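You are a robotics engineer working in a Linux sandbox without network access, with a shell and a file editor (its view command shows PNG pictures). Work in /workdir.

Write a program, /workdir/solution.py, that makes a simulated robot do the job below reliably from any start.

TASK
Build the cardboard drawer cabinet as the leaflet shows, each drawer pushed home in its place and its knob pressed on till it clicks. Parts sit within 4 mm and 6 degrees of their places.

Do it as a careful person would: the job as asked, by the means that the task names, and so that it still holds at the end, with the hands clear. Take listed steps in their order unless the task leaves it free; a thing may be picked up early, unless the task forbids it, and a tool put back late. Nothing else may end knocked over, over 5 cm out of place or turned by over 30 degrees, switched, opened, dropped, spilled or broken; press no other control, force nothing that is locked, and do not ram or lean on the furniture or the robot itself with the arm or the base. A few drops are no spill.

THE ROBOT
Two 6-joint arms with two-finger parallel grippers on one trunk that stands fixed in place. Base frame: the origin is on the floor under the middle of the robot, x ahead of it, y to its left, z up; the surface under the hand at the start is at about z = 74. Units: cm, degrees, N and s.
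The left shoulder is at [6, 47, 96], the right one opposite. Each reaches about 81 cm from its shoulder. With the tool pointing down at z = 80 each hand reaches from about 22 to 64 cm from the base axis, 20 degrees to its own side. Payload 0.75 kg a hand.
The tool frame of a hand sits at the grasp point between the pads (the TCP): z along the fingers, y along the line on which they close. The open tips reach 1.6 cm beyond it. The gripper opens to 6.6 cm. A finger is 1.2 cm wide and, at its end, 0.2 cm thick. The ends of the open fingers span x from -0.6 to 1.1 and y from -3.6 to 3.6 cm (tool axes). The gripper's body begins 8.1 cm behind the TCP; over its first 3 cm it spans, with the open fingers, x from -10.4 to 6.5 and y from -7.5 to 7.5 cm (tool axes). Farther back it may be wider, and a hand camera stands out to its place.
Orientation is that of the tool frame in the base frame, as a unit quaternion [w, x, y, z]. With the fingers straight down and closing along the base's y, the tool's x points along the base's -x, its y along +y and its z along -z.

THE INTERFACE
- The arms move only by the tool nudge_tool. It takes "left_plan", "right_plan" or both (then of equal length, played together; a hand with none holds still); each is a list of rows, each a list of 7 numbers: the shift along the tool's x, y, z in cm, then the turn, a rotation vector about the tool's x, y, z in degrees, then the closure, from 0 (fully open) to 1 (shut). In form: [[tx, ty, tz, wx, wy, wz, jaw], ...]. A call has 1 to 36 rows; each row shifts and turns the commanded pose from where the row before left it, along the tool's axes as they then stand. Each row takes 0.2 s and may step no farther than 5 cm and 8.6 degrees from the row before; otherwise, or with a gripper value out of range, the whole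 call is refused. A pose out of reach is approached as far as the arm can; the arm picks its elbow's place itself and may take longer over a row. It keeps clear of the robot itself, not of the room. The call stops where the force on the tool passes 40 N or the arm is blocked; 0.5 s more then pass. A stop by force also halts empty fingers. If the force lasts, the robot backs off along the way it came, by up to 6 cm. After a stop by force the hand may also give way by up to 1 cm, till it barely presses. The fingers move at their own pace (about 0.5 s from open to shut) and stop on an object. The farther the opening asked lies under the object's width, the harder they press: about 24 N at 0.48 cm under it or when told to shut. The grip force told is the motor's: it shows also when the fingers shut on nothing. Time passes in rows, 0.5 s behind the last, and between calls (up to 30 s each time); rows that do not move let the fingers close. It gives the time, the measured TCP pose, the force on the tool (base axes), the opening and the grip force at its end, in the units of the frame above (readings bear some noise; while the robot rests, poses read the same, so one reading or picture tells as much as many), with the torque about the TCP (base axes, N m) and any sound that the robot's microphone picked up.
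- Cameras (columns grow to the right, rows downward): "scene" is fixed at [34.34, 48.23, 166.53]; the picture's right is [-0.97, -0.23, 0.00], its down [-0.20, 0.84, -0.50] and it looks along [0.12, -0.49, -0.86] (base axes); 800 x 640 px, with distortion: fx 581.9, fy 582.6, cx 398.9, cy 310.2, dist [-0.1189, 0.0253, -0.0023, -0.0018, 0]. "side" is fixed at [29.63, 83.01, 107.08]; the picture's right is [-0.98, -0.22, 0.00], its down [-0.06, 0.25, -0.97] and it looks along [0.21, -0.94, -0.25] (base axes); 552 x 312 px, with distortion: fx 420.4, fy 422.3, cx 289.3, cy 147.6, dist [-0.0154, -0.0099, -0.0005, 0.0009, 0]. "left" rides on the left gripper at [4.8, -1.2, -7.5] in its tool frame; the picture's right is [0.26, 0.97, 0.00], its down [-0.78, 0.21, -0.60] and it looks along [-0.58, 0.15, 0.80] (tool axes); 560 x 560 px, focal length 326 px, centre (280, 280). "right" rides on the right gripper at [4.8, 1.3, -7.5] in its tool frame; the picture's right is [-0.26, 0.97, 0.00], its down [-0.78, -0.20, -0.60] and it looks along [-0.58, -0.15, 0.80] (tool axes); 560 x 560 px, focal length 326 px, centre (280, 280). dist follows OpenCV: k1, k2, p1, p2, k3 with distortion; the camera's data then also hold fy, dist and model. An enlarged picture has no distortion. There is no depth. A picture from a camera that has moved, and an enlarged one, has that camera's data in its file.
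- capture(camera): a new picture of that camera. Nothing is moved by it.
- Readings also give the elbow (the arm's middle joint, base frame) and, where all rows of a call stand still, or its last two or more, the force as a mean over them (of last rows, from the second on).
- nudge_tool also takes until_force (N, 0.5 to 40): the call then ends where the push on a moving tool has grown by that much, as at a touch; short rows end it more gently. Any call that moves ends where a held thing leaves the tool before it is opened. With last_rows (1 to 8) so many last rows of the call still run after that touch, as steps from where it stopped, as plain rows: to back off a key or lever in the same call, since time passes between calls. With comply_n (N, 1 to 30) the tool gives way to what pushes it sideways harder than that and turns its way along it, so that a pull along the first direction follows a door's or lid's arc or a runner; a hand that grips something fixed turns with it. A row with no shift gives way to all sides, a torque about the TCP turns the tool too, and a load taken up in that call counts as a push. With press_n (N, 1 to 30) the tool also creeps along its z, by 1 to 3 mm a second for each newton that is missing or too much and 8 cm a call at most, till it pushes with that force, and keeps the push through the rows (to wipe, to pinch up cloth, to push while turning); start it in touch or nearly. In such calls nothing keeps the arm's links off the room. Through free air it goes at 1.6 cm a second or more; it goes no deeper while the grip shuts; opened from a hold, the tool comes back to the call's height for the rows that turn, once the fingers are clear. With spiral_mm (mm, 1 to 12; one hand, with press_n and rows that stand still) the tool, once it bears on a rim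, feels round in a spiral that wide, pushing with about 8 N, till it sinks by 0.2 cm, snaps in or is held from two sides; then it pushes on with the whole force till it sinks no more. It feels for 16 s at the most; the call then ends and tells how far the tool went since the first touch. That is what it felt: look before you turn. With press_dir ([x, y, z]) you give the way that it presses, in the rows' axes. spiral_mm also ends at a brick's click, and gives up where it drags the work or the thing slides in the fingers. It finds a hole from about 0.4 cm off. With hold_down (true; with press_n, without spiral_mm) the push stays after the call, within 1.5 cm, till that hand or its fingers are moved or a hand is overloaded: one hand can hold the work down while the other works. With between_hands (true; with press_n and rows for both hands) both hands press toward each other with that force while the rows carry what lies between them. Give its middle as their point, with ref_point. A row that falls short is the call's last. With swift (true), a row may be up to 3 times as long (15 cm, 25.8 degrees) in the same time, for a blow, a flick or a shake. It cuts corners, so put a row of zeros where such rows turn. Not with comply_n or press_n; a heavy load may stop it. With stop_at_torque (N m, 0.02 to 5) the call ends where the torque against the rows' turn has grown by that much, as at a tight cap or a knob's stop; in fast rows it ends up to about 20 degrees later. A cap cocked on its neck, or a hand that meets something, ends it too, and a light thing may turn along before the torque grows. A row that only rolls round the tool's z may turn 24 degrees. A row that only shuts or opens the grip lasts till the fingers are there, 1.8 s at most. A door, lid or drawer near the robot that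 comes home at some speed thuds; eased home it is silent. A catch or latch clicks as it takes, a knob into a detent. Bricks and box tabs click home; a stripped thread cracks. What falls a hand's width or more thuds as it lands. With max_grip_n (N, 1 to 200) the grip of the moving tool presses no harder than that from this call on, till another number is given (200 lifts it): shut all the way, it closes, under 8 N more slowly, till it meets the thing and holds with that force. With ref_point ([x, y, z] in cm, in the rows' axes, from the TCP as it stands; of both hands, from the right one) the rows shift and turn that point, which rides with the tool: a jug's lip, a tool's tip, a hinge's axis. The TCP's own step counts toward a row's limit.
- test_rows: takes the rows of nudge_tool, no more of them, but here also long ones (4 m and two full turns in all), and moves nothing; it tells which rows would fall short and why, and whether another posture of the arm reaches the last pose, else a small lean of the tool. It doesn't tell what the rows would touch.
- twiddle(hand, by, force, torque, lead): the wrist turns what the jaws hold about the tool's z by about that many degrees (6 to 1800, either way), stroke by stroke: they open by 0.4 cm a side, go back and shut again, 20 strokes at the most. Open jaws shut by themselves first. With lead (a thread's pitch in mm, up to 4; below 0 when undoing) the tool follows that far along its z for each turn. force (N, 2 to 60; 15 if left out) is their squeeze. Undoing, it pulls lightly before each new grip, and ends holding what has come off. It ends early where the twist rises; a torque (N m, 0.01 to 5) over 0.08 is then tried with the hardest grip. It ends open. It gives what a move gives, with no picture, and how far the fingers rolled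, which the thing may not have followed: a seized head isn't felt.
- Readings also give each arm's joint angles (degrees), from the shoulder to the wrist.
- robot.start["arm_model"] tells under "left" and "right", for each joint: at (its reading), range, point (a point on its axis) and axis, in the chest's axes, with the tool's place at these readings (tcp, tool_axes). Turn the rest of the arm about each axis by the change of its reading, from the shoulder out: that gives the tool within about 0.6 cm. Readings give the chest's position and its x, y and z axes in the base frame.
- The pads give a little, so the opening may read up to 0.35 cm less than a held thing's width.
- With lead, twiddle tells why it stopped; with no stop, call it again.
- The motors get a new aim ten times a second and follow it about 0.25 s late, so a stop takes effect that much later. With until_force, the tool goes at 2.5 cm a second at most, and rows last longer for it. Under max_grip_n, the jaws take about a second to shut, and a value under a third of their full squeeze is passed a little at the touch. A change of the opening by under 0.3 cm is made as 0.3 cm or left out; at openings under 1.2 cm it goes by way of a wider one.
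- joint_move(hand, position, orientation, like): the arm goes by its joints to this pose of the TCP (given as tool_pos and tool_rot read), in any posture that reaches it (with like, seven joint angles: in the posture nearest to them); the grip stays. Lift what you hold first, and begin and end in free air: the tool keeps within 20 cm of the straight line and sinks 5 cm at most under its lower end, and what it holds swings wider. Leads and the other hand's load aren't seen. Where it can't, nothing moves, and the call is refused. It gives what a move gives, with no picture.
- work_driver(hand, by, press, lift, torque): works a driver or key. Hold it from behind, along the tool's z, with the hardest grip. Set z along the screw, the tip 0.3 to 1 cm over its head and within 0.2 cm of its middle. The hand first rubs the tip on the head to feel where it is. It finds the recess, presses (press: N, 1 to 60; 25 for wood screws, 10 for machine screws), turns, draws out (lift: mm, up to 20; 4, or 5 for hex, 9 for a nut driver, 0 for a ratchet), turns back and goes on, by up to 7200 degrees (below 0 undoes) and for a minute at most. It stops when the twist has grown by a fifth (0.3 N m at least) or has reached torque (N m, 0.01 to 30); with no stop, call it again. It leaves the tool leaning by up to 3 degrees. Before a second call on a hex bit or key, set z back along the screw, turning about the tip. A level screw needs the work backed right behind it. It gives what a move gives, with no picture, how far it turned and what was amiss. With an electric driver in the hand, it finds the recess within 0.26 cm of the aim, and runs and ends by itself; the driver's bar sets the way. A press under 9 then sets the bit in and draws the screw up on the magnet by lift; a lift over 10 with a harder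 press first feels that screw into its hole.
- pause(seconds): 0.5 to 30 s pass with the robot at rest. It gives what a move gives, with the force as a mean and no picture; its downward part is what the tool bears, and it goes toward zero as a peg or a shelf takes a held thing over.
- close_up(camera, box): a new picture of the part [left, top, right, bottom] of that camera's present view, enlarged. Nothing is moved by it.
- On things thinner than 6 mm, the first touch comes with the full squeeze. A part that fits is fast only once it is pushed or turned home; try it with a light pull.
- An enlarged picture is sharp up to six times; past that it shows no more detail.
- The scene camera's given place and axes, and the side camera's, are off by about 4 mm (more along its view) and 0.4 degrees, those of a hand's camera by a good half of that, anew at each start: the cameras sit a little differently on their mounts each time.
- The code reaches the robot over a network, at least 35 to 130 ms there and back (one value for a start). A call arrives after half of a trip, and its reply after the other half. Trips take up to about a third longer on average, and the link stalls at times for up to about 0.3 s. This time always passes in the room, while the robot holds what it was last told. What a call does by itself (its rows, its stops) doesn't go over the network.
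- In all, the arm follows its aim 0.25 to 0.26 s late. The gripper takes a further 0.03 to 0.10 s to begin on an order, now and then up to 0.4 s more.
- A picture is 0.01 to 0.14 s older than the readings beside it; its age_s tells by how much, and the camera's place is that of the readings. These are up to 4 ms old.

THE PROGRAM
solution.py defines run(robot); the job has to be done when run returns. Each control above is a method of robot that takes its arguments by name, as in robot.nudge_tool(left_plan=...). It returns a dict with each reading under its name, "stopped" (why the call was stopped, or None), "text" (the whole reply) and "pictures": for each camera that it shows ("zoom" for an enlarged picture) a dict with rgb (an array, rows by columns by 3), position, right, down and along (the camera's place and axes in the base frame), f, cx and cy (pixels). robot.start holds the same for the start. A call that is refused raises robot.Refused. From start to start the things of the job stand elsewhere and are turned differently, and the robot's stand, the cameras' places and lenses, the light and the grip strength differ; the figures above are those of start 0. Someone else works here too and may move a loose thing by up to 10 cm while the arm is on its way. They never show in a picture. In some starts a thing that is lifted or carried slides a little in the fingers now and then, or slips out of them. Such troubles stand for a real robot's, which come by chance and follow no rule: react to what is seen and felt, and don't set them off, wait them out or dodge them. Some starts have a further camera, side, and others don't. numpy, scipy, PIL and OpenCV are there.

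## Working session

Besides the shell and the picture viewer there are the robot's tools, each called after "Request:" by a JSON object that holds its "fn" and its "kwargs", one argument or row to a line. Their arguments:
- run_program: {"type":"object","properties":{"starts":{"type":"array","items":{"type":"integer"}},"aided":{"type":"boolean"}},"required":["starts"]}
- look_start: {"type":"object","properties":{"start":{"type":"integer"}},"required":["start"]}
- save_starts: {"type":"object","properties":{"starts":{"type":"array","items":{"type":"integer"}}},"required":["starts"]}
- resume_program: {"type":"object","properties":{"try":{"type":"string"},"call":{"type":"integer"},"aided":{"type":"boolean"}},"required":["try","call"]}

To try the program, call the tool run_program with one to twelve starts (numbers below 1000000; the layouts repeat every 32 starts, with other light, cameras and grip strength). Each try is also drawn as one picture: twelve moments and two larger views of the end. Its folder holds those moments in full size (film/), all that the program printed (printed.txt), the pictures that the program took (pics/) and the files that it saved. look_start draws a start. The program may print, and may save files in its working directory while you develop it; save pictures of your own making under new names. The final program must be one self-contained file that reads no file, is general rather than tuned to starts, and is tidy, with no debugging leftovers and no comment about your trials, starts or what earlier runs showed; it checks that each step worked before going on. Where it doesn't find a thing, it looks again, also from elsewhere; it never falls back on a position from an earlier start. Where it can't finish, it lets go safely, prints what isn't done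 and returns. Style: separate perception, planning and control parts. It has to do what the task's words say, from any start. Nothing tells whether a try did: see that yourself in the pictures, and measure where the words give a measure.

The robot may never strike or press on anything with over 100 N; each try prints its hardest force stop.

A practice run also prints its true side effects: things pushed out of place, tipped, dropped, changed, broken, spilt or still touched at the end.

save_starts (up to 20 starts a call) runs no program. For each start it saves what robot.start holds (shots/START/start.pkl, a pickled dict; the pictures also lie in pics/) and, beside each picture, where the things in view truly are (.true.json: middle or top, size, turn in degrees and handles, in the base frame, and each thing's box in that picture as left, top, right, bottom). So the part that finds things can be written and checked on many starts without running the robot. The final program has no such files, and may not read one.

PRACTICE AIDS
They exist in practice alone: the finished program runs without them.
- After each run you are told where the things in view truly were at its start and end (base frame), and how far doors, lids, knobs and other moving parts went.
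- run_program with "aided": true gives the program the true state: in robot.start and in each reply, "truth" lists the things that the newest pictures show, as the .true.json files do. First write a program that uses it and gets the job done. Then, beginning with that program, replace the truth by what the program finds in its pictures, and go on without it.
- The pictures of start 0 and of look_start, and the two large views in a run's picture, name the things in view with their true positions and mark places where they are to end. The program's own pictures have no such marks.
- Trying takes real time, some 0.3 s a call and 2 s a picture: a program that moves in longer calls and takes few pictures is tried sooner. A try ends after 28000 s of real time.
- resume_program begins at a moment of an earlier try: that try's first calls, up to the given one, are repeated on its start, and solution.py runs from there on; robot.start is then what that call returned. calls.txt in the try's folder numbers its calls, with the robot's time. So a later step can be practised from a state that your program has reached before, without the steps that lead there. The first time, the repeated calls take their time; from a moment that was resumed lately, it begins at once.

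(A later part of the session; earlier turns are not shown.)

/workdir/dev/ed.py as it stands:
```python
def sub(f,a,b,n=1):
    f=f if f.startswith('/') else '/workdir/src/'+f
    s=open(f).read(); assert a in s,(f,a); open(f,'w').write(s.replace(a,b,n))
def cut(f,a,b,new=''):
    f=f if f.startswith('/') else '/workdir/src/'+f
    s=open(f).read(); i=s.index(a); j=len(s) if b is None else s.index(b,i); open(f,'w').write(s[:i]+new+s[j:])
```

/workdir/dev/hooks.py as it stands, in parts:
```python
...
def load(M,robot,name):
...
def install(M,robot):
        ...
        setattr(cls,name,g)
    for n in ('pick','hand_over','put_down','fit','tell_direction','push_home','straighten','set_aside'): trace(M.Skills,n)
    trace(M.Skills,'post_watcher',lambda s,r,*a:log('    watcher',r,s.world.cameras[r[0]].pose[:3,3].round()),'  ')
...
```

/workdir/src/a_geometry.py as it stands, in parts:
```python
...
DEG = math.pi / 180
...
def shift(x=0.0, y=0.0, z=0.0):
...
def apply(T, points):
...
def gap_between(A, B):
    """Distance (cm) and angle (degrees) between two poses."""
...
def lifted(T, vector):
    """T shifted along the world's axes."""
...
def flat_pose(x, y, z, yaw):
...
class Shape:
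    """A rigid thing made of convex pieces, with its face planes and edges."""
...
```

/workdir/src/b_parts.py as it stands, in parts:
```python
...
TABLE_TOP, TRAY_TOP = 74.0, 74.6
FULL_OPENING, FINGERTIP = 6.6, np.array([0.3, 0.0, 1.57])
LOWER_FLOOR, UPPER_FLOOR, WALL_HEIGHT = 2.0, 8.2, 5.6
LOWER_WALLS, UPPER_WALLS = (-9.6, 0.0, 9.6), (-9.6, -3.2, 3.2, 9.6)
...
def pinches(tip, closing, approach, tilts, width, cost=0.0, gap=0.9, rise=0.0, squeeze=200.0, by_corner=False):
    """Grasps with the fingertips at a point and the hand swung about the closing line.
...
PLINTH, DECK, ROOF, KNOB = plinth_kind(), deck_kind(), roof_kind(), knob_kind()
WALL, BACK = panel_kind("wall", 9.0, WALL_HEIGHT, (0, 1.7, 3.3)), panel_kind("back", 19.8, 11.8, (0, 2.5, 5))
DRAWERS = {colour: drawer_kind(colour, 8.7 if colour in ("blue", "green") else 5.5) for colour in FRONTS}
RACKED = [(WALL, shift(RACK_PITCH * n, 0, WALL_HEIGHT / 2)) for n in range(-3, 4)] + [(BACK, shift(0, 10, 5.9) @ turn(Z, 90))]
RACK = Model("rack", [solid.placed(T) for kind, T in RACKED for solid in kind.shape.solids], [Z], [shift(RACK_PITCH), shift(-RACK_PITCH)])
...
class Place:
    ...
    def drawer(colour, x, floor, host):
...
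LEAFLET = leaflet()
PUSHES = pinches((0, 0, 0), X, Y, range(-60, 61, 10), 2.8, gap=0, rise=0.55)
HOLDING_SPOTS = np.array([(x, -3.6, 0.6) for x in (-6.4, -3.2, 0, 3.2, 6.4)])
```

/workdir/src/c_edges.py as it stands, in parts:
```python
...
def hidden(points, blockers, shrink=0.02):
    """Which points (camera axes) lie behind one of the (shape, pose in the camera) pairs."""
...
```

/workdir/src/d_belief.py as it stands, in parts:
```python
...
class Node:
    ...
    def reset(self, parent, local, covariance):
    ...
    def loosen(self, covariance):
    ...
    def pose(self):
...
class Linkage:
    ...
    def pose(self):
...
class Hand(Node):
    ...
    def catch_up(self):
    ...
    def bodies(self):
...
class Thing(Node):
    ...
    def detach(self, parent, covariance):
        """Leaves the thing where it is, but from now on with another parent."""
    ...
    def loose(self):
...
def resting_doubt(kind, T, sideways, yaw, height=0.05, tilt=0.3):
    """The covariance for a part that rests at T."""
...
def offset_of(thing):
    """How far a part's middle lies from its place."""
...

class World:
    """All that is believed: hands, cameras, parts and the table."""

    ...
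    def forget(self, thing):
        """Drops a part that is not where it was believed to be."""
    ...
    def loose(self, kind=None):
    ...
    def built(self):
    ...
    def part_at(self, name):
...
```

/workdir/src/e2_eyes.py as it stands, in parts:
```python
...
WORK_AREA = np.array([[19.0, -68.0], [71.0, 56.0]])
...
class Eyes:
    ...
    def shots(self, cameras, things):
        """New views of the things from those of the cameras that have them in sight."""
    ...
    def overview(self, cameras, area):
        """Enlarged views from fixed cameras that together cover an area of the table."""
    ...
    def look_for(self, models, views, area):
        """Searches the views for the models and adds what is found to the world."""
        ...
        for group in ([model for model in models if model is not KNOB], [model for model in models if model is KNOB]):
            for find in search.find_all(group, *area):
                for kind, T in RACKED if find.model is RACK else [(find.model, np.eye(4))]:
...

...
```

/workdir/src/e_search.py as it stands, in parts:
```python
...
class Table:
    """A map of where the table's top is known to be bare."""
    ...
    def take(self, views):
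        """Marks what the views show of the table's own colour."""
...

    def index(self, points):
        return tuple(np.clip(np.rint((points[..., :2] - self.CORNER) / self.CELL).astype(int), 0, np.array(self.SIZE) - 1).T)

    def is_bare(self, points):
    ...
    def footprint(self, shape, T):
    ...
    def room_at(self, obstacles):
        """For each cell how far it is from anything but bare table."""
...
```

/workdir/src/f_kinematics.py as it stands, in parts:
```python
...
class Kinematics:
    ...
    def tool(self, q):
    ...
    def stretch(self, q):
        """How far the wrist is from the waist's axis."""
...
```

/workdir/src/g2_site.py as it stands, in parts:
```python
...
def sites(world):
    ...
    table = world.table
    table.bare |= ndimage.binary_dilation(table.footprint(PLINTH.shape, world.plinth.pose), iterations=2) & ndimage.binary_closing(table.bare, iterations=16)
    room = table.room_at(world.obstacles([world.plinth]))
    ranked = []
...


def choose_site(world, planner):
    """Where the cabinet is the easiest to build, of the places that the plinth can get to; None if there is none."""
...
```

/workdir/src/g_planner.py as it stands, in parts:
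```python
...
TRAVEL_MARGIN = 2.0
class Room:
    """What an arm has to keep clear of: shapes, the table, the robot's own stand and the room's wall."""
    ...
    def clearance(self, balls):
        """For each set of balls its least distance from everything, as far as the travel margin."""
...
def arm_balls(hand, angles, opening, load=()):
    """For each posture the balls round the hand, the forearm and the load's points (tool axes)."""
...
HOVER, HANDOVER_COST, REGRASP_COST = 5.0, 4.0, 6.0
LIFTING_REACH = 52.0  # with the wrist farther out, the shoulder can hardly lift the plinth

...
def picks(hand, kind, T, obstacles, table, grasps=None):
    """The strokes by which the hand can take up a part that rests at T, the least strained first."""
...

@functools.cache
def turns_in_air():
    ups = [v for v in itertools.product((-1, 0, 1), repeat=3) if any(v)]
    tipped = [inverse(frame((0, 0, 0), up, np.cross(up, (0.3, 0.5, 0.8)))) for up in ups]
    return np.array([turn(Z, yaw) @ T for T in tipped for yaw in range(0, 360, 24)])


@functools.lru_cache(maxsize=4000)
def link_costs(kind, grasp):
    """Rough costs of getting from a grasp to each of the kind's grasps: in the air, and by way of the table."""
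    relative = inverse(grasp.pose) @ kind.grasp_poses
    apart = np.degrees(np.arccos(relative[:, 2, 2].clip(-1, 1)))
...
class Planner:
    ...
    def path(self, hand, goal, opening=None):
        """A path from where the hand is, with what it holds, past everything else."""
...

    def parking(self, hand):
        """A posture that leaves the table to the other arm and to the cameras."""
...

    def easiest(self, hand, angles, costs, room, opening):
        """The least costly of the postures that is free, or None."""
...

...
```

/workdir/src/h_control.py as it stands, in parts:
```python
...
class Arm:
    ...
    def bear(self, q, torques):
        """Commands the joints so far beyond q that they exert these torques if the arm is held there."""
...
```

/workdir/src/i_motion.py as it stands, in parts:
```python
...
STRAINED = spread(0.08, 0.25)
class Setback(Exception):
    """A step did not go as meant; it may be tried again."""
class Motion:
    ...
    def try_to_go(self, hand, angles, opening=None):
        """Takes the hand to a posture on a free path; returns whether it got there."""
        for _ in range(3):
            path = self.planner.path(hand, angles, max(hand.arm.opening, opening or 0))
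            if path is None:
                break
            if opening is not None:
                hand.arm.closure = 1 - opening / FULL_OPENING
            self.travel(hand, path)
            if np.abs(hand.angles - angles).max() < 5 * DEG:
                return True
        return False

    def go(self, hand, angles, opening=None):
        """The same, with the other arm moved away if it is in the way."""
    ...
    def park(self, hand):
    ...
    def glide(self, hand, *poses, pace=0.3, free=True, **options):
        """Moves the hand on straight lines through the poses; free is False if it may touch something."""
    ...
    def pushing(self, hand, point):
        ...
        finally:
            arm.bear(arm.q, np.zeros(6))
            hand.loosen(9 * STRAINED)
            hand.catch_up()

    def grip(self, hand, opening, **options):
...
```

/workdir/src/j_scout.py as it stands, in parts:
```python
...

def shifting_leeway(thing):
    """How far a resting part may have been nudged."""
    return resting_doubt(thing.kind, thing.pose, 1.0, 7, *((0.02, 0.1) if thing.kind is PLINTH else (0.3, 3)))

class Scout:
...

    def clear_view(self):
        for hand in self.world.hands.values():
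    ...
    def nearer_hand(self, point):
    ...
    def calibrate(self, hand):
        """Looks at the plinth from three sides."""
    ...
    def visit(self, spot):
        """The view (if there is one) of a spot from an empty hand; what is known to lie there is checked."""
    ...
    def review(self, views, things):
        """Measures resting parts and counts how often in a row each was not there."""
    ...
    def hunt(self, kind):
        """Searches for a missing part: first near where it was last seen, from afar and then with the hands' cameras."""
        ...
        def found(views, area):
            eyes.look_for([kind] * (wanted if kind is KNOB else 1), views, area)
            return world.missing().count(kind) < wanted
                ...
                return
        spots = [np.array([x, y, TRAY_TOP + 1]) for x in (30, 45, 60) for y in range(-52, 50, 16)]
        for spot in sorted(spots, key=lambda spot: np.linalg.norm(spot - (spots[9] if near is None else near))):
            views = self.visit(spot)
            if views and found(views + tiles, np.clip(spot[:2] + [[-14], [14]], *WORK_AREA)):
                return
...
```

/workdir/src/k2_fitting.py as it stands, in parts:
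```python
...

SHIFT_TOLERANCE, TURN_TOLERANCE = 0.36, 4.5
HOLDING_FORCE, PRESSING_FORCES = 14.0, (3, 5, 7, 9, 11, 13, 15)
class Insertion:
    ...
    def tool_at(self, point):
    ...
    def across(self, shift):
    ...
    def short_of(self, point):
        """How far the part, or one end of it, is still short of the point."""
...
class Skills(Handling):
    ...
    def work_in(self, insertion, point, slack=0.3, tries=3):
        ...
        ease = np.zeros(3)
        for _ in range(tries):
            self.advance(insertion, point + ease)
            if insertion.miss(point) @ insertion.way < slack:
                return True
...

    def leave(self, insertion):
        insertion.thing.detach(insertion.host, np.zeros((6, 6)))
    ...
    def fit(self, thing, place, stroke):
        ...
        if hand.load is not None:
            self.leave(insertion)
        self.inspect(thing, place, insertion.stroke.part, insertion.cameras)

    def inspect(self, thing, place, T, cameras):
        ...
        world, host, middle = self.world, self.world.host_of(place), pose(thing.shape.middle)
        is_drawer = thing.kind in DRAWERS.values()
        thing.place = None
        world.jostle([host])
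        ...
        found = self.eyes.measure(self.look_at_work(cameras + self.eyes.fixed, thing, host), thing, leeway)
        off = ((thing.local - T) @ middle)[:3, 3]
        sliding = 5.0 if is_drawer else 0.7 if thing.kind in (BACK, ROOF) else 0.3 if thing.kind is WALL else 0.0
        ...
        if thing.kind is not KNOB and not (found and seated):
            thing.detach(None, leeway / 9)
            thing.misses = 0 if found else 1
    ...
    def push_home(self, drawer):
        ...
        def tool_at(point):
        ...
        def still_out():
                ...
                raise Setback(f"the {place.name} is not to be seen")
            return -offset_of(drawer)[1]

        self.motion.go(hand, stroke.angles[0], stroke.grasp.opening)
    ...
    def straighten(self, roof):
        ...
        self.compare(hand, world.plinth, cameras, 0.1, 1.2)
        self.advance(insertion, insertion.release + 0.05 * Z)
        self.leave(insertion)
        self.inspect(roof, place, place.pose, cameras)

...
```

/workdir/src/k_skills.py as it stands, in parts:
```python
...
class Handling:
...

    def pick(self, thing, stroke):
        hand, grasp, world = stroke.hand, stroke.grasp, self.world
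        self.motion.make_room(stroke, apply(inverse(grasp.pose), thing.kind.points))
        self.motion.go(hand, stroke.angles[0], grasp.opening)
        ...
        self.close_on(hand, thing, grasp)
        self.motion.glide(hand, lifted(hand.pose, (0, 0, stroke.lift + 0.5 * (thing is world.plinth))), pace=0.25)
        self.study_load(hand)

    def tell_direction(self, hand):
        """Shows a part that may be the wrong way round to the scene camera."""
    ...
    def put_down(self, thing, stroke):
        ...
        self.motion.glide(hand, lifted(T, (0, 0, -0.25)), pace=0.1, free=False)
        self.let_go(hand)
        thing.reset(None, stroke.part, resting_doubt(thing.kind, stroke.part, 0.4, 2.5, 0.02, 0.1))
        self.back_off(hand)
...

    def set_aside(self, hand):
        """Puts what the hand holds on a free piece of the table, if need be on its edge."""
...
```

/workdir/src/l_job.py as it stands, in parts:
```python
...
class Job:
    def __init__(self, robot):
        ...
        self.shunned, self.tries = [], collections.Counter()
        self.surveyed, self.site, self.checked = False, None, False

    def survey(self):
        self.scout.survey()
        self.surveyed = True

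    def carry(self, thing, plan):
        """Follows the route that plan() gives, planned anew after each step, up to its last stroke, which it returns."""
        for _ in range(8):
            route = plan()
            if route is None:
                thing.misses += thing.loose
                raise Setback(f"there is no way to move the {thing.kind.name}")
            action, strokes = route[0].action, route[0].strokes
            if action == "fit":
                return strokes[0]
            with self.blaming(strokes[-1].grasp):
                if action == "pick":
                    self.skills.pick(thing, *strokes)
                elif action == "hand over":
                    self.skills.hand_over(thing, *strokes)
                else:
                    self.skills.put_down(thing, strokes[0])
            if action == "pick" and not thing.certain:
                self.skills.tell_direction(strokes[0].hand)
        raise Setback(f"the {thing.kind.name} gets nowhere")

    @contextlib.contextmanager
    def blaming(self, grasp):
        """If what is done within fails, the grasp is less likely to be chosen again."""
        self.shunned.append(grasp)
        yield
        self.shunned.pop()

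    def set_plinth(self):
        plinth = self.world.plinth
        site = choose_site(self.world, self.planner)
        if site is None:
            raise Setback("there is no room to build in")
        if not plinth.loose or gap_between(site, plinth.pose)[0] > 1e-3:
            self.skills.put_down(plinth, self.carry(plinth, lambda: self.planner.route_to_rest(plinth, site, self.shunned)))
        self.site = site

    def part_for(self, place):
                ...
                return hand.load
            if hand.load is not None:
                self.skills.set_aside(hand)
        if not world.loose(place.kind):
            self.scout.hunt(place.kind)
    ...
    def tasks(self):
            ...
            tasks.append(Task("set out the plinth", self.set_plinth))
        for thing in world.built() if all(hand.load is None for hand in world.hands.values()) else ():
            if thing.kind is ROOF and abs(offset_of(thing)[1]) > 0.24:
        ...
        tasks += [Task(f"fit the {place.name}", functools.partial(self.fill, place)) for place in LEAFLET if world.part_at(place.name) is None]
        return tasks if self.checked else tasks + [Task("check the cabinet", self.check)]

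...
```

```bash
cd /workdir; cp -r src src_024; cat > /tmp/e1.py <<'EOF'
import sys; sys.path.insert(0,'dev')
from ed import *
# A parking
cut('g_planner.py','    def parking(self, hand):','    def easiest(','''    @functools.cache
    def parking(self, hand):
        """A posture that leaves the table to the other arm and hides the least of it from the scene camera."""
        outward, eye = 1 if hand.side == "left" else -1, self.world.lenses["scene"].given[:3, 3]
        rays = np.mgrid[28:66:14j, -56:46:36j, 77:77:1j].reshape(3, -1).T - eye
        options = DEG * np.array([[outward * waist, *bends] for bends in FOLDED for waist in (10, -5, 30, -25, 50, -45, 75)])
        options = options[Room([], Table()).clearance(arm_balls(hand, options, FULL_OPENING)) > TRAVEL_MARGIN - 0.1]
        hiding = [hidden(rays, [(shape, shift(*-eye) @ T) for shape, T in hand.arm.kinematics.bodies(q, FULL_OPENING)]).mean() for q in options]
        return options[np.argmin(hiding + 0.003 * np.arange(len(options)))]

''')
sub('g_planner.py','LIFTING_REACH = 52.0','FOLDED = ((-38, 116, 0, 82, 0), (-50, 126, 0, 82, 0))\nLIFTING_REACH = 52.0')
# table helpers
sub('e_search.py','''    def index(self, points):''','''    def clip(self, area):
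        """The part of an area that lies over the table, as far as that has been seen."""
        xs, ys = self.cells[self.bare.sum(1) > 20, 0, 0], self.cells[0, self.bare.sum(0) > 8, 1]
        return np.clip(area, (xs[0] - 1, ys[0] - 1), (xs[-1] + 1, ys[-1] + 1)) if len(xs) and len(ys) else area

    def uncover(self, shape, T):
        """Takes the table to be bare under a part that has bare table round it."""
        self.bare |= ndimage.binary_dilation(self.footprint(shape, T), iterations=2) & ndimage.binary_closing(self.bare, iterations=16)

    def index(self, points):''')
sub('e2_eyes.py','search.find_all(group, *area)','search.find_all(group, *world.table.clip(area))')
sub('g2_site.py','''    table.bare |= ndimage.binary_dilation(table.footprint(PLINTH.shape, world.plinth.pose), iterations=2) & ndimage.binary_closing(table.bare, iterations=16)
''','''    table.uncover(PLINTH.shape, world.plinth.pose)
''')
# B survey
cut('j_scout.py','    def survey(self):','    def clear_view(','''    def survey(self):
        """Finds the parts, and learns on them how the arms and cameras truly stand."""
        world, eyes = self.world, self.eyes
        self.clear_view()
        tiles = eyes.overview(["scene"], WORK_AREA)
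        world.table.take(tiles)
        eyes.look_for([model for model in self.sought() if model not in (WALL, BACK, KNOB)], tiles, WORK_AREA)
        if world.plinth is None:
            self.hunt(PLINTH)
        self.review(eyes.shots(eyes.fixed, [world.plinth]), [world.plinth])
        views = [view for hand in world.hands.values() for view in self.tour(hand)]
        for view in tiles:
            view.pose = world.cameras[view.camera].pose
        world.table = Table()
        world.table.take(tiles + views)
        for thing in world.loose():
            if thing.misses and thing is not world.plinth:
                world.forget(thing)
        eyes.look_for(self.sought(), tiles + views, WORK_AREA)
        world.lost = [kind for kind in world.missing() if kind is not KNOB]

    def sought(self):
        """The models of what is missing. As long as no panel is known, they are looked for as they stand in their rack."""
        missing = self.world.missing()
        return [RACK] + [kind for kind in missing if kind not in (WALL, BACK)] if missing.count(WALL) + missing.count(BACK) == len(RACKED) else missing

    def tour(self, hand):
        """Views of all that lies on the hand's side of the table; while parts are missing, of all that is not bare there."""
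        world, views, visited = self.world, self.calibrate(hand), [self.world.plinth.middle]
        waiting = [thing for thing in world.loose() if thing is not world.plinth and self.nearer_hand(thing.middle) is hand]
        while waiting:
            visited.append(np.mean([thing.middle for thing in waiting if np.linalg.norm(thing.middle - waiting[0].middle) < 17], axis=0))
            waiting = [thing for thing in waiting[1:] if np.linalg.norm(thing.middle - visited[-1]) > 12]
            views += self.visit(visited[-1])
        for spot in SPOTS if set(world.missing()) - {KNOB} or any(thing.misses for thing in world.loose()) else ():
            covered = not world.table.is_bare(spot + np.mgrid[-4:4:3j, -4:4:3j, 0:0:1j].reshape(3, -1).T).mean() > 0.6
            if covered and self.nearer_hand(spot) is hand and np.linalg.norm(spot - visited, axis=1).min() > 12:
                visited.append(spot)
                views += self.visit(spot)
        self.motion.park(hand)
        return views

''')
sub('j_scout.py','''

def shifting_leeway''','''
SPOTS = np.array([(x, y, TRAY_TOP + 1) for x in (32, 46, 60) for y in range(-52, 50, 16)])


def shifting_leeway''')
cut('j_scout.py','        spots = [np.array([x, y, TRAY_TOP + 1])','            views = self.visit(spot)\n            if views','''        for spot in sorted(SPOTS, key=lambda spot: np.linalg.norm(spot - (SPOTS.mean(0) if near is None else near))):
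''')
sub('j_scout.py','''            eyes.look_for([kind] * (wanted if kind is KNOB else 1), views, area)''','''            eyes.look_for([RACK] if RACK in self.sought() and kind in (WALL, BACK) else [kind] * (wanted if kind is KNOB else 1), views, area)''')
# C drag
sub('b_parts.py','PUSHES = ','TOWS = [g for x in LOWER_WALLS for g in pinches((x, -0.4, LOWER_FLOOR + 0.08), X, -Z, range(-50, 51, 10), 1.49, rise=0.7)]\nPUSHES = ')
sub('g2_site.py','''def choose_site(''','''def lifting_cost(world, T):
    obstacles = world.obstacles([world.plinth])
    return min((stroke.cost for hand in world.hands.values() for stroke in itertools.islice(picks(hand, PLINTH, T, obstacles, world.table), 1)), default=20.0)


def choose_tow(world):
    """For a plinth that lies too far off to be lifted: a stroke to one of its slots, and where to slide it. Else None."""
    plinth, table, obstacles = world.plinth, world.table, world.obstacles([world.plinth])
    lowest, best = lifting_cost(world, plinth.pose) - 1.0, None
    if lowest < 3.5:
        return None
    table.uncover(PLINTH.shape, plinth.pose)
    room = table.room_at(obstacles)
    strokes = [stroke for hand in world.hands.values() for stroke in itertools.islice(picks(hand, PLINTH, plinth.pose, obstacles, table, TOWS), 4)]
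    for length, way in itertools.product((3, 6, 9), map(direction, range(90, 271, 15))):
        T = lifted(plinth.pose, length * way)
        if all(np.mean(room[table.index(apply(plinth.pose, PLINTH.points) + share * length * way)] > 0) > needed for share, needed in ((0.5, 0.9), (1, 0.97))):
            lifting = lifting_cost(world, T) + 0.1 * length
            for stroke in strokes:
                cost = lifting + 0.05 * stroke.cost + 0.2 * abs(np.cross((plinth.pose @ stroke.grasp.pose @ pose(FINGERTIP) - plinth.pose)[:3, 3], way)[2])
                if cost < lowest and next(picks(stroke.hand, PLINTH, T, obstacles, table, [stroke.grasp]), None):
                    lowest, best = cost, (stroke, T)
    return best


def choose_site(''')
cut('k_skills.py','    def pick(self, thing, stroke):','        self.motion.make_room','''    def take_hold(self, thing, stroke):
        """Brings the hand to the grasp, looking again on the way, and shuts it. Returns the stroke as it has turned out."""
        hand, grasp, world = stroke.hand, stroke.grasp, self.world
''')
cut('k_skills.py','        self.motion.glide(hand, lifted(hand.pose, (0, 0, stroke.lift','    def tell_direction','''        return stroke

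    def pick(self, thing, stroke):
        hand, lift = stroke.hand, self.take_hold(thing, stroke).lift + 0.5 * (thing.kind is PLINTH)
        self.motion.glide(hand, lifted(hand.pose, lift * Z), pace=0.25)
        self.study_load(hand)

    def tow(self, thing, stroke, T):
        """Slides a part over the table to T."""
        hand, start = self.take_hold(thing, stroke).hand, thing.pose
        self.motion.glide(hand, lifted(hand.pose, (T - start)[:3, 3] * [1, 1, 0]), pace=0.15, free=False)
        self.motion.relax(hand)
        self.leave_on_table(hand, lifted(T, (thing.pose - T)[:3, 3] * [1, 1, 0]))

''')
cut('k_skills.py','''        self.let_go(hand)
        thing.reset(None''','    def set_aside','''        self.leave_on_table(hand, stroke.part)

    def leave_on_table(self, hand, T):
        thing = hand.load
        self.let_go(hand)
        thing.reset(None, T, resting_doubt(thing.kind, T, 0.4, 2.5, 0.02, 0.1))
        self.back_off(hand)
        self.scout.review(self.eyes.shots([hand.side, "scene"], [thing]), [thing])

''')
sub('i_motion.py','''            arm.bear(arm.q, np.zeros(6))
            hand.loosen(9 * STRAINED)
            hand.catch_up()
''','''            self.relax(hand)
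            hand.loosen(9 * STRAINED)

    def relax(self, hand):
        """Lets the arm rest where it is, so that it pushes no more."""
        hand.arm.bear(hand.arm.q, np.zeros(6))
        hand.catch_up()
''')
sub('l_job.py','''        plinth = self.world.plinth
        site = choose_site''','''        plinth = self.world.plinth
        if plinth.loose and self.tows < 2 and (tow := choose_tow(self.world)):
            self.skills.tow(plinth, *tow)
            self.tows += 1
        site = choose_site''')
sub('l_job.py','self.surveyed, self.site, self.checked = False, None, False','self.surveyed, self.tows, self.site, self.checked = False, 0, None, False')
# D straighten
sub('k2_fitting.py','''        self.advance(insertion, insertion.release + 0.05 * Z)
        self.leave(insertion)
''','''        ease = 0.12 * Z
        for _ in range(4):
            self.advance(insertion, insertion.release + ease)
            miss = insertion.across(insertion.miss(insertion.release))
            if np.linalg.norm(miss) < 0.16:
                break
            ease = np.clip(ease + 0.8 * miss, -0.9, 0.9)
        self.motion.relax(hand)
        self.leave(insertion)
''')
sub('k2_fitting.py','SHIFT_TOLERANCE, TURN_TOLERANCE = 0.36, 4.5','''# How far (x, y, z, degrees) a part can be from its place and yet be seated. A drawer may still have to be pushed home.
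SEATED = {BACK: (0.36, 1.0, 0.36, 6.5), WALL: (0.36, 0.65, 0.36, 4.5), DECK: (0.4, 0.45, 0.33, 4.0), ROOF: (0.8, 1.3, 0.28, 4.0)}
SEATED |= {kind: (0.4, 5.4, 0.38, 4.5) for kind in DRAWERS.values()}''')
sub('k2_fitting.py','''        is_drawer = thing.kind in DRAWERS.values()
''','')
cut('k2_fitting.py','        off = ((thing.local - T) @ middle)[:3, 3]','            thing.detach(None','''        off = np.abs([*((thing.local - T) @ middle)[:3, 3], gap_between(T, thing.local)[1]])
        if thing.kind in SEATED and not (found and np.all(off < SEATED[thing.kind])):
''')
sub('k2_fitting.py','            return -offset_of(drawer)[1]\n','            return protrusion(drawer)\n')
sub('d_belief.py','class World:','''def protrusion(drawer):
    """How far a drawer stands out, together with the part that it sits on."""
    return -offset_of(drawer)[1] - (min(offset_of(drawer.parent)[1], 0) if drawer.parent.place else 0)


class World:''')
cut('l_job.py','        for thing in world.built() if all(','        return tasks if self.checked','''        empty = [place for place in LEAFLET if world.part_at(place.name) is None]
        for thing in world.built() if all(hand.load is None for hand in world.hands.values()) else ():
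            if thing.kind in DRAWERS.values() and protrusion(thing) > 0.22:
                tasks.insert(0, Task(f"push the {thing.place.name} home", functools.partial(skills.push_home, thing), True))
            if thing.kind is ROOF and (not empty or empty[0].kind is DRAWERS["blue"]) and np.linalg.norm(offset_of(thing)[:2]) > (0.35 if empty else 0.25):
                tasks.append(Task("straighten the cabinet" if not empty else "straighten the roof", functools.partial(skills.straighten, thing), True))
        tasks += [Task(f"fit the {place.name}", functools.partial(self.fill, place)) for place in empty]
''')
# E
sub('k2_fitting.py','''        for _ in range(tries):
            self.advance(insertion, point + ease)
''','''        for n in range(tries):
            self.advance(insertion, point + ease + 0.2 * n * insertion.way)
''')
# F
cut('k2_fitting.py','        for _ in range(3):\n            self.motion.glide(hand, insertion.tool_at(look)','        if hand.load is not None:\n            self.leave','''        for _ in range(3):
            self.motion.glide(hand, insertion.tool_at(look), insertion.tool_at((look + gate) / 2))
            try:
                if insert(insertion):
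                    break
            except Setback:
                self.withdraw(insertion)
                raise
            self.withdraw(insertion)
        else:
            raise Setback(f"the {thing.kind.name} does not go in")
''')
sub('k2_fitting.py','''        if hand.load is not None:
            self.leave(insertion)
''','''        self.leave(insertion)
''')
sub('k2_fitting.py','''    def leave(self, insertion):''','''    def withdraw(self, insertion):
        """Takes the part straight back out."""
        hand, inside = insertion.hand, (insertion.release - insertion.gate) @ insertion.way - insertion.short_of(insertion.release)
        self.motion.glide(hand, lifted(hand.pose, -(max(inside, 0) + 0.5) * insertion.direction), pace=0.15, free=False)

    def leave(self, insertion):''')
EOF
python /tmp/e1.py && sed -i "s/for n in ('pick','hand_over'/for n in ('pick','tow','hand_over'/" dev/hooks.py
cat > dev/t21.py <<'EOF'
import sys,pickle,glob,json,time
sys.path.insert(0,'/workdir/dev'); sys.path.insert(0,'/workdir/src')
import l_job as M, numpy as np
class R: pass
pts=np.mgrid[28:66:14j,-56:46:36j,77:77:1j].reshape(3,-1).T
for d in sorted(glob.glob('shots/*/start.pkl'),key=lambda s:int(s.split('/')[1]))[:32]:
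    r=R(); r.start=pickle.load(open(d,'rb')); job=M.Job(r); eye=job.world.lenses['scene'].given[:3,3]
    out=[]
    for h in job.world.hands.values():
        q=job.planner.parking(h); K=h.arm.kinematics
        out.append('%s %s hide %.2f st %.0f tip %s'%(h.side[0],np.degrees(q[:2]).round(),M.hidden(pts-eye,[(b,M.shift(*-eye)@T) for b,T in K.bodies(q,6.6)]).mean(),K.stretch(q),K.tool(q)[:3,3].round()))
    print(d.split('/')[1],eye.round(),*out)
EOF
OMP_NUM_THREADS=1 python dev/t21.py
```

```text
0 [ 34.  48. 167.] l [ 10. -38.] hide 0.00 st 16 tip [ 28.  51. 111.] r [  5. -38.] hide 0.00 st 16 tip [ 28. -45. 111.]
1 [ 73.  56. 152.] l [ 10. -38.] hide 0.00 st 16 tip [ 28.  51. 111.] r [  5. -38.] hide 0.00 st 16 tip [ 28. -45. 111.]
2 [ 29.  53. 170.] l [ 30. -38.] hide 0.00 st 16 tip [ 25.  58. 111.] r [  5. -38.] hide 0.00 st 16 tip [ 28. -45. 111.]
3 [-16.  80. 229.] l [ 75. -38.] hide 0.00 st 16 tip [ 12.  69. 111.] r [  5. -38.] hide 0.00 st 16 tip [ 28. -45. 111.]
4 [-31.  70. 223.] l [ 75. -38.] hide 0.04 st 16 tip [ 12.  69. 111.] r [  5. -38.] hide 0.00 st 16 tip [ 28. -45. 111.]
5 [ 10.  88. 225.] l [ 50. -38.] hide 0.01 st 16 tip [ 20.  64. 111.] r [  5. -38.] hide 0.00 st 16 tip [ 28. -45. 111.]
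6 [ 60.  69. 148.] l [ 10. -38.] hide 0.00 st 16 tip [ 28.  51. 111.] r [  5. -38.] hide 0.00 st 16 tip [ 28. -45. 111.]
7 [ 83.  86. 164.] l [ 10. -38.] hide 0.00 st 16 tip [ 28.  51. 111.] r [  5. -38.] hide 0.00 st 16 tip [ 28. -45. 111.]
8 [-46.  66. 218.] l [ 50. -38.] hide 0.10 st 16 tip [ 20.  64. 111.] r [  5. -38.] hide 0.00 st 16 tip [ 28. -45. 111.]
9 [ 85.  63. 150.] l [ 10. -38.] hide 0.00 st 16 tip [ 28.  51. 111.] r [  5. -38.] hide 0.00 st 16 tip [ 28. -45. 111.]
10 [  3.  52. 153.] l [ 75. -38.] hide 0.00 st 16 tip [ 12.  69. 111.] r [  5. -38.] hide 0.00 st 16 tip [ 28. -45. 111.]
11 [-24.  41. 139.] l [ -5. -38.] hide 0.00 st 16 tip [ 28.  45. 111.] r [  5. -38.] hide 0.00 st 16 tip [ 28. -45. 111.]
12 [ -0.  62. 192.] l [ 50. -38.] hide 0.01 st 16 tip [ 20.  64. 111.] r [  5. -38.] hide 0.00 st 16 tip [ 28. -45. 111.]
13 [ 12.  45. 165.] l [ 30. -38.] hide 0.00 st 16 tip [ 25.  58. 111.] r [  5. -38.] hide 0.00 st 16 tip [ 28. -45. 111.]
14 [ 71.  69. 141.] l [ 10. -38.] hide 0.00 st 16 tip [ 28.  51. 111.] r [  5. -38.] hide 0.00 st 16 tip [ 28. -45. 111.]
15 [ 82. 101. 157.] l [ 10. -38.] hide 0.00 st 16 tip [ 28.  51. 111.] r [  5. -38.] hide 0.00 st 16 tip [ 28. -45. 111.]
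16 [-13.  76. 230.] l [ 75. -38.] hide 0.00 st 16 tip [ 12.  69. 111.] r [  5. -38.] hide 0.00 st 16 tip [ 28. -45. 111.]
17 [-17.  64. 186.] l [ 75. -38.] hide 0.06 st 16 tip [ 12.  69. 111.] r [  5. -38.] hide 0.00 st 16 tip [ 28. -45. 111.]
18 [  2. -45. 169.] l [ 10. -38.] hide 0.00 st 16 tip [ 28.  51. 111.] r [-10. -50.] hide 0.08 st 10 tip [ 23. -50. 109.]
19 [ 16.  41. 175.] l [ 10. -38.] hide 0.01 st 16 tip [ 28.  51. 111.] r [  5. -38.] hide 0.00 st 16 tip [ 28. -45. 111.]
20 [ 29.  85. 145.] l [ 50. -38.] hide 0.00 st 16 tip [ 20.  64. 111.] r [  5. -38.] hide 0.00 st 16 tip [ 28. -45. 111.]
21 [ -9.  75. 183.] l [ 75. -38.] hide 0.05 st 16 tip [ 12.  69. 111.] r [  5. -38.] hide 0.00 st 16 tip [ 28. -45. 111.]
22 [  9.  42. 168.] l [ 30. -38.] hide 0.00 st 16 tip [ 25.  58. 111.] r [  5. -38.] hide 0.00 st 16 tip [ 28. -45. 111.]
23 [ 28.  73. 139.] l [ 50. -38.] hide 0.00 st 16 tip [ 20.  64. 111.] r [  5. -38.] hide 0.00 st 16 tip [ 28. -45. 111.]
24 [ 36.  71. 144.] l [ 30. -38.] hide 0.00 st 16 tip [ 25.  58. 111.] r [  5. -38.] hide 0.00 st 16 tip [ 28. -45. 111.]
25 [-19.  77. 180.] l [ 75. -50.] hide 0.14 st 10 tip [ 11.  64. 109.] r [  5. -38.] hide 0.00 st 16 tip [ 28. -45. 111.]
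26 [ -2.  41. 161.] l [ 30. -38.] hide 0.00 st 16 tip [ 25.  58. 111.] r [  5. -38.] hide 0.00 st 16 tip [ 28. -45. 111.]
27 [ 32.  70. 142.] l [ 50. -38.] hide 0.00 st 16 tip [ 20.  64. 111.] r [  5. -38.] hide 0.00 st 16 tip [ 28. -45. 111.]
28 [ 13.  76. 181.] l [ 75. -38.] hide 0.00 st 16 tip [ 12.  69. 111.] r [  5. -38.] hide 0.00 st 16 tip [ 28. -45. 111.]
29 [ 38.  67. 141.] l [ 30. -38.] hide 0.00 st 16 tip [ 25.  58. 111.] r [  5. -38.] hide 0.00 st 16 tip [ 28. -45. 111.]
30 [ 40.  56. 160.] l [ 10. -38.] hide 0.00 st 16 tip [ 28.  51. 111.] r [  5. -38.] hide 0.00 st 16 tip [ 28. -45. 111.]
31 [  4.  25. 172.] l [ 10. -38.] hide 0.00 st 16 tip [ 28.  51. 111.] r [  5. -38.] hide 0.00 st 16 tip [ 28. -45. 111.]
```

```bash
cd /workdir; cat > /tmp/e2.py <<'EOF'
import sys; sys.path.insert(0,'dev')
from ed import *
sub('g_planner.py','FOLDED = ((-38, 116, 0, 82, 0), (-50, 126, 0, 82, 0))\n','')
sub('g_planner.py','[[outward * waist, *bends] for bends in FOLDED for waist in (10, -5, 30, -25, 50, -45, 75)]','[[outward * waist, -38, 116, 0, 82, 0] for waist in (10, -5, 30, -25, 50, -45, 75)]')
EOF
python /tmp/e2.py
cat > dev/t22.py <<'EOF'
import sys,pickle,glob,json,time
sys.path.insert(0,'/workdir/dev'); sys.path.insert(0,'/workdir/src')
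import l_job as M, numpy as np
class R: pass
for n in map(int,sys.argv[1:]):
    d='shots/%d/start.pkl'%n
    r=R(); r.start=pickle.load(open(d,'rb')); job=M.Job(r); w=job.world
    tr=[t for f in glob.glob(d.replace('start.pkl','pics/*.true.json')) for t in (lambda j:j if isinstance(j,list) else j.get('things',j))(json.load(open(f))) if 'plinth' in t['name']]
    T=M.flat_pose(*tr[0]['centre'][:2],74,tr[0]['yaw']); w.add(M.PLINTH,T,np.eye(6)*1e-4)
    v=w.lenses['scene']; v.pose=v.given; w.table.take([v]); t=time.time()
    tow=M.choose_tow(w)
    print(n,'side',r.start['pictures'].get('side',{}).get('position'),'clip',w.table.clip(M.WORK_AREA).ravel(),T[:2,3],round(tr[0]['yaw']),'cost %.1f'%M.lifting_cost(w,T),tow and (tow[0].hand.side,round(tow[0].cost,1),(tow[0].grasp.pose@M.pose(M.FINGERTIP))[0,3].round(),(tow[1]-T)[:2,3].round(1),round(M.lifting_cost(w,tow[1]),1)),'%.1fs'%(time.time()-t))
EOF
OMP_NUM_THREADS=1 python dev/t22.py $(seq 0 31)
```

```text
0 side [ 29.63  83.01 107.08] clip [ 29.  -67.   71.   55.5] [54.2 -1.8] 26 cost 2.2 None 0.0s
1 side [ 19.99 111.37 120.07] clip [ 24. -68.  71.  51.] [ 55.  -10.6] 85 cost 0.6 None 0.0s
2 side [  9.39  82.07 116.4 ] clip [ 28. -66.  71.  56.] [56.4 -2.8] 150 cost 1.2 None 0.0s
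3 side [ 21.43  84.03 115.04] clip [ 25. -66.  71.  56.] [47. -4.] 168 cost 0.3 None 0.0s
4 side [  2.12  70.51 115.54] clip [ 24.  -68.   71.   50.5] [52.6 -8.1] 156 cost 0.3 None 0.0s
5 side [ 10.65 106.42 130.76] clip [ 23.5 -68.   71.   50. ] [ 52.5 -10.8] 99 cost 0.2 None 0.0s
6 side [  5.41 113.19 117.45] clip [ 29.5 -66.5  71.   49. ] [59.8 -3.3] -93 cost 20.0 None 0.0s
7 side [ 47.14  78.38 112.85] clip [ 24.5 -68.   71.   51. ] [50.3 -9.9] -29 cost 0.1 None 0.0s
8 side [ 97.08  67.82 127.31] clip [ 29. -66.  71.  56.] [53.3 -3.1] 39 cost 1.8 None 0.0s
9 side [ 19.57  85.11 120.6 ] clip [ 28.5 -67.   71.   55.5] [52.3 -3.7] 119 cost 0.4 None 0.0s
10 side [ 33.69  81.96 107.52] clip [ 24. -68.  71.  51.] [ 53.7 -11.2] -64 cost 0.2 None 0.0s
11 side [  9.54 106.93 137.81] clip [ 23.5 -68.   71.   43.5] [ 53.4 -10.9] -138 cost 7.2 None 0.0s
12 side [ 32.01  78.7  124.84] clip [ 29.  -63.5  71.   56. ] [51.9 -4.7] -139 cost 2.1 None 0.0s
13 side [-31.69  90.99 133.54] clip [ 24.  -67.   71.   55.5] [54.1 -2.7] -111 cost 3.7 None 0.0s
14 side [ 16.24 110.55 139.79] clip [ 23.  -66.5  71.   53.5] [50.6 -3.4] -69 cost 0.4 None 0.0s
15 side [-30.81  48.27 112.03] clip [ 24.5 -66.   71.   55.5] [55.2 -2. ] 95 cost 2.9 None 0.0s
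16 side [ 36.78  83.48 118.38] clip [ 22.5 -65.5  71.   56. ] [51.9 -4.4] 161 cost 0.6 None 0.0s
17 side [ 10.1   78.31 114.14] clip [ 24.5 -68.   71.   52. ] [51.8 -7.9] 115 cost 0.3 None 0.0s
18 side [ 15.88  79.5  110.37] clip [ 29. -65.  71.  56.] [52.7 -4.2] -152 cost 2.7 None 0.0s
19 side [-24.37  97.21 143.83] clip [ 23.5 -68.   71.   51.5] [ 51.9 -13.7] -147 cost 2.7 None 0.0s
20 side [ 27.17 167.25 141.14] clip [ 24.  -67.5  71.   56. ] [51.8 -7. ] -73 cost 0.3 None 0.0s
21 side [ 18.01  84.12 106.65] clip [ 24.5 -68.   71.   51.5] [54.  -9.4] 45 cost 20.0 None 0.0s
22 side [ 37.34  81.13 116.83] clip [ 24.5 -68.   71.   51. ] [54.1 -4.1] -176 cost 3.8 None 0.0s
23 side [ 34.3  158.48 124.19] clip [ 24.5 -62.5  71.   56. ] [48.6 -6. ] 168 cost 0.3 None 0.0s
24 side [-22.08  97.06 138.47] clip [ 19.5 -66.5  71.   48.5] [48.5 -5.8] -95 cost 0.5 None 0.0s
25 side [ 33.84  88.49 111.68] clip [ 23.5 -68.   71.   52. ] [ 53.4 -11. ] -141 cost 7.5 None 0.0s
26 side [ 27.3   80.66 117.11] clip [ 25.  -68.   71.   51.5] [ 53.6 -12.4] 1 cost 0.6 None 0.0s
27 side [  5.97 145.74 148.3 ] clip [ 28. -68.  71.  55.] [55.2 -6.1] 16 cost 20.0 ('right', np.float64(0.2), np.float64(-10.0), array([-8.7, -2.3]), np.float64(0.3)) 0.1s
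28 side [ 29.63  75.21 121.69] clip [ 23.5 -68.   71.   51.5] [50.4 -9.2] 129 cost 0.1 None 0.0s
29 side [ 12.75 144.3  147.05] clip [ 24.5 -68.   71.   45. ] [54.3 -9.9] 150 cost 0.3 None 0.0s
30 side [ 25.06 112.   134.27] clip [ 28. -64.  71.  56.] [51.4 -4.9] -42 cost 0.3 None 0.0s
31 side [ 17.88  77.42 119.27] clip [ 24.5 -65.5  71.   55.5] [54.  -2.2] -115 cost 2.7 None 0.0s
```

```bash
cd /workdir; cat > /tmp/e3.py <<'EOF'
import sys; sys.path.insert(0,'dev')
from ed import *
sub('g_planner.py','''        options = options[Room([], Table()).clearance''','''        cameras = [(Shape([box((-6, 6), (-6, 6), (-8, 3), DARK)]), view.given) for name, view in self.world.lenses.items() if name not in self.world.hands]
        options = options[Room(cameras, Table()).clearance''')
EOF
python /tmp/e3.py
cat >> dev/t22.py <<'EOF'
    if len(sys.argv)<8:
        print([(h.side,[(round(s.cost,1),(s.grasp.pose@M.pose(M.FINGERTIP))[0,3].round()) for s in M.picks(h,M.PLINTH,T,[],w.table,M.TOWS)][:3]) for h in w.hands.values()])
        import cv2
        im=np.repeat((w.table.bare*200).astype(np.uint8)[...,None],3,2); im[w.table.footprint(M.PLINTH.shape,T),2]=255
        cv2.imwrite('v/tab%d.png'%n,cv2.resize(im[::-1,::-1],None,fx=2,fy=2,interpolation=0))
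        w.table.bare[:]=True; tow=M.choose_tow(w); print(tow and (tow[0].hand.side,round(tow[0].cost,1),(tow[1]-T)[:2,3].round(1),round(M.lifting_cost(w,tow[1]),1)))
EOF
OMP_NUM_THREADS=1 python dev/t22.py 6 11 21 25; python mont.py v/m.png 2 600 v/tab6.png v/tab11.png v/tab21.png v/tab25.png; OMP_NUM_THREADS=1 python dev/t21.py | awk '{print}' | grep -E "^(4|17|28|31|21|25) " | cut -c1-90
```

```text
6 side [  5.41 113.19 117.45] clip [ 29.5 -66.5  71.   49. ] [59.8 -3.3] -93 cost 20.0 None 0.0s
[('left', [(np.float64(2.0), np.float64(-10.0)), (np.float64(2.2), np.float64(-10.0)), (np.float64(3.2), np.float64(-10.0))]), ('right', [(np.float64(0.7), np.float64(10.0)), (np.float64(0.7), np.float64(10.0)), (np.float64(1.1), np.float64(10.0))])]
('right', np.float64(0.7), array([-2.3, -8.7]), np.float64(0.7))
11 side [  9.54 106.93 137.81] clip [ 23.5 -68.   71.   43.5] [ 53.4 -10.9] -138 cost 7.2 None 0.0s
[('left', []), ('right', [(np.float64(0.1), np.float64(10.0)), (np.float64(0.1), np.float64(10.0)), (np.float64(0.1), np.float64(10.0))])]
('right', np.float64(0.1), array([-4.2, -4.2]), np.float64(0.3))
21 side [ 18.01  84.12 106.65] clip [ 24.5 -68.   71.   51.5] [54.  -9.4] 45 cost 20.0 None 0.0s
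[('left', [(np.float64(6.6), np.float64(10.0))]), ('right', [(np.float64(0.1), np.float64(-10.0)), (np.float64(0.1), np.float64(-10.0)), (np.float64(0.1), np.float64(-10.0))])]
('right', np.float64(0.1), array([-6.4, -6.4]), np.float64(0.1))
25 side [ 33.84  88.49 111.68] clip [ 23.5 -68.   71.   52. ] [ 53.4 -11. ] -141 cost 7.5 None 0.0s
[('left', []), ('right', [(np.float64(0.1), np.float64(10.0)), (np.float64(0.1), np.float64(10.0)), (np.float64(0.1), np.float64(10.0))])]
('right', np.float64(0.1), array([-5.2, -3. ]), np.float64(0.4))
4 [-31.  70. 223.] l [ 50. -38.] hide 0.06 st 16 tip [ 20.  64. 111.] r [  5. -38.] hide 0
17 [-17.  64. 186.] l [ 50. -38.] hide 0.09 st 16 tip [ 20.  64. 111.] r [  5. -38.] hide 
21 [ -9.  75. 183.] l [ 75. -38.] hide 0.05 st 16 tip [ 12.  69. 111.] r [  5. -38.] hide 
25 [-19.  77. 180.] l [ 75. -38.] hide 0.19 st 16 tip [ 12.  69. 111.] r [  5. -38.] hide 
28 [ 13.  76. 181.] l [ 75. -38.] hide 0.00 st 16 tip [ 12.  69. 111.] r [  5. -38.] hide 
31 [  4.  25. 172.] l [ 10. -38.] hide 0.00 st 16 tip [ 28.  51. 111.] r [  5. -38.] hide 
```

View /workdir/v/m.png

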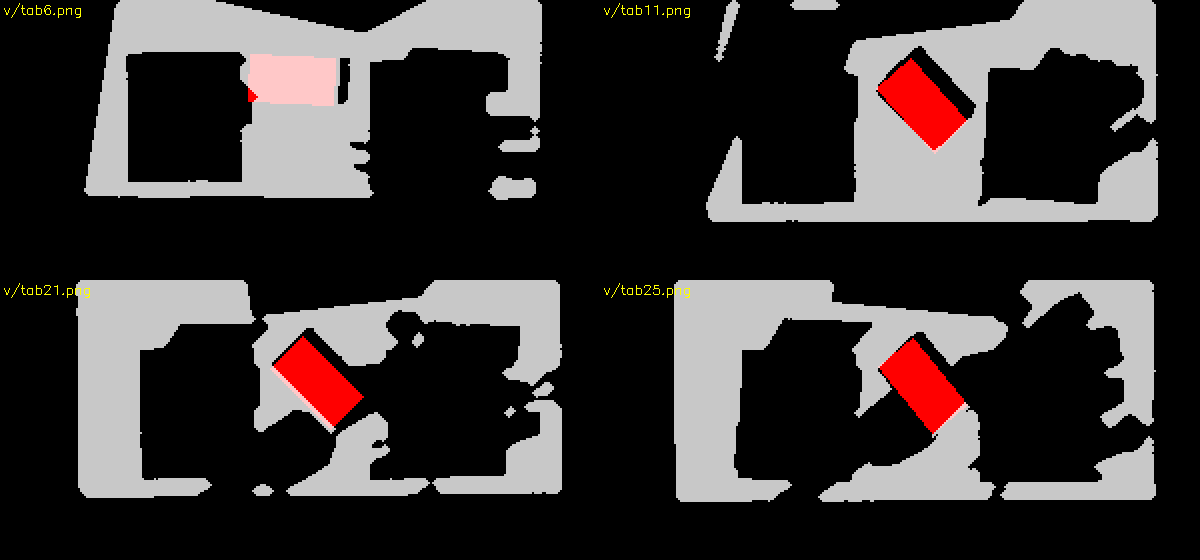

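```bash
cd /workdir; cat > /tmp/e3.py <<'EOF'
import sys; sys.path.insert(0,'dev')
from ed import *
cut('e_search.py','    def uncover(','    def index(','''    def uncover(self, shape, T):
        """Takes the table to be bare under a part that rests on it, and in the shade along its sides."""
        under = self.footprint(shape, T)
        self.bare |= ndimage.binary_dilation(under, iterations=5) & ndimage.binary_closing(self.bare | under, iterations=4)

''')
sub('g2_site.py','''room[table.index(apply(plinth.pose, PLINTH.points) + share * length * way)] > 0) > needed for share, needed in ((0.5, 0.9), (1, 0.97))):''','''room[table.index(apply(plinth.pose, PLINTH.points) + share * length * way)] > 0.7) > 0.99 for share in (0.6, 1)):''')
EOF
python /tmp/e3.py; OMP_NUM_THREADS=1 python dev/t22.py 6 11 21 25 27 | grep side | cut -c70-
cat > solution.py <<'EOF'
import sys
sys.path[:0]=['/workdir/src','/workdir/dev']
import l_job as M, hooks
def run(robot):
    hooks.run(M,robot,advances=30)
EOF
```

```text
.3] -93 cost 20.0 ('right', np.float64(0.7), np.float64(10.0), array([-2.6, -1.5]), np.float64(3.7)) 0.0s
-10.9] -138 cost 7.2 ('right', np.float64(0.1), np.float64(10.0), array([-5.2, -3. ]), np.float64(0.4)) 0.1s
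9.4] 45 cost 20.0 None 0.0s
-11. ] -141 cost 7.5 None 0.0s
 16 cost 20.0 ('right', np.float64(0.2), np.float64(-10.0), array([-9.,  0.]), np.float64(0.5)) 0.1s
```

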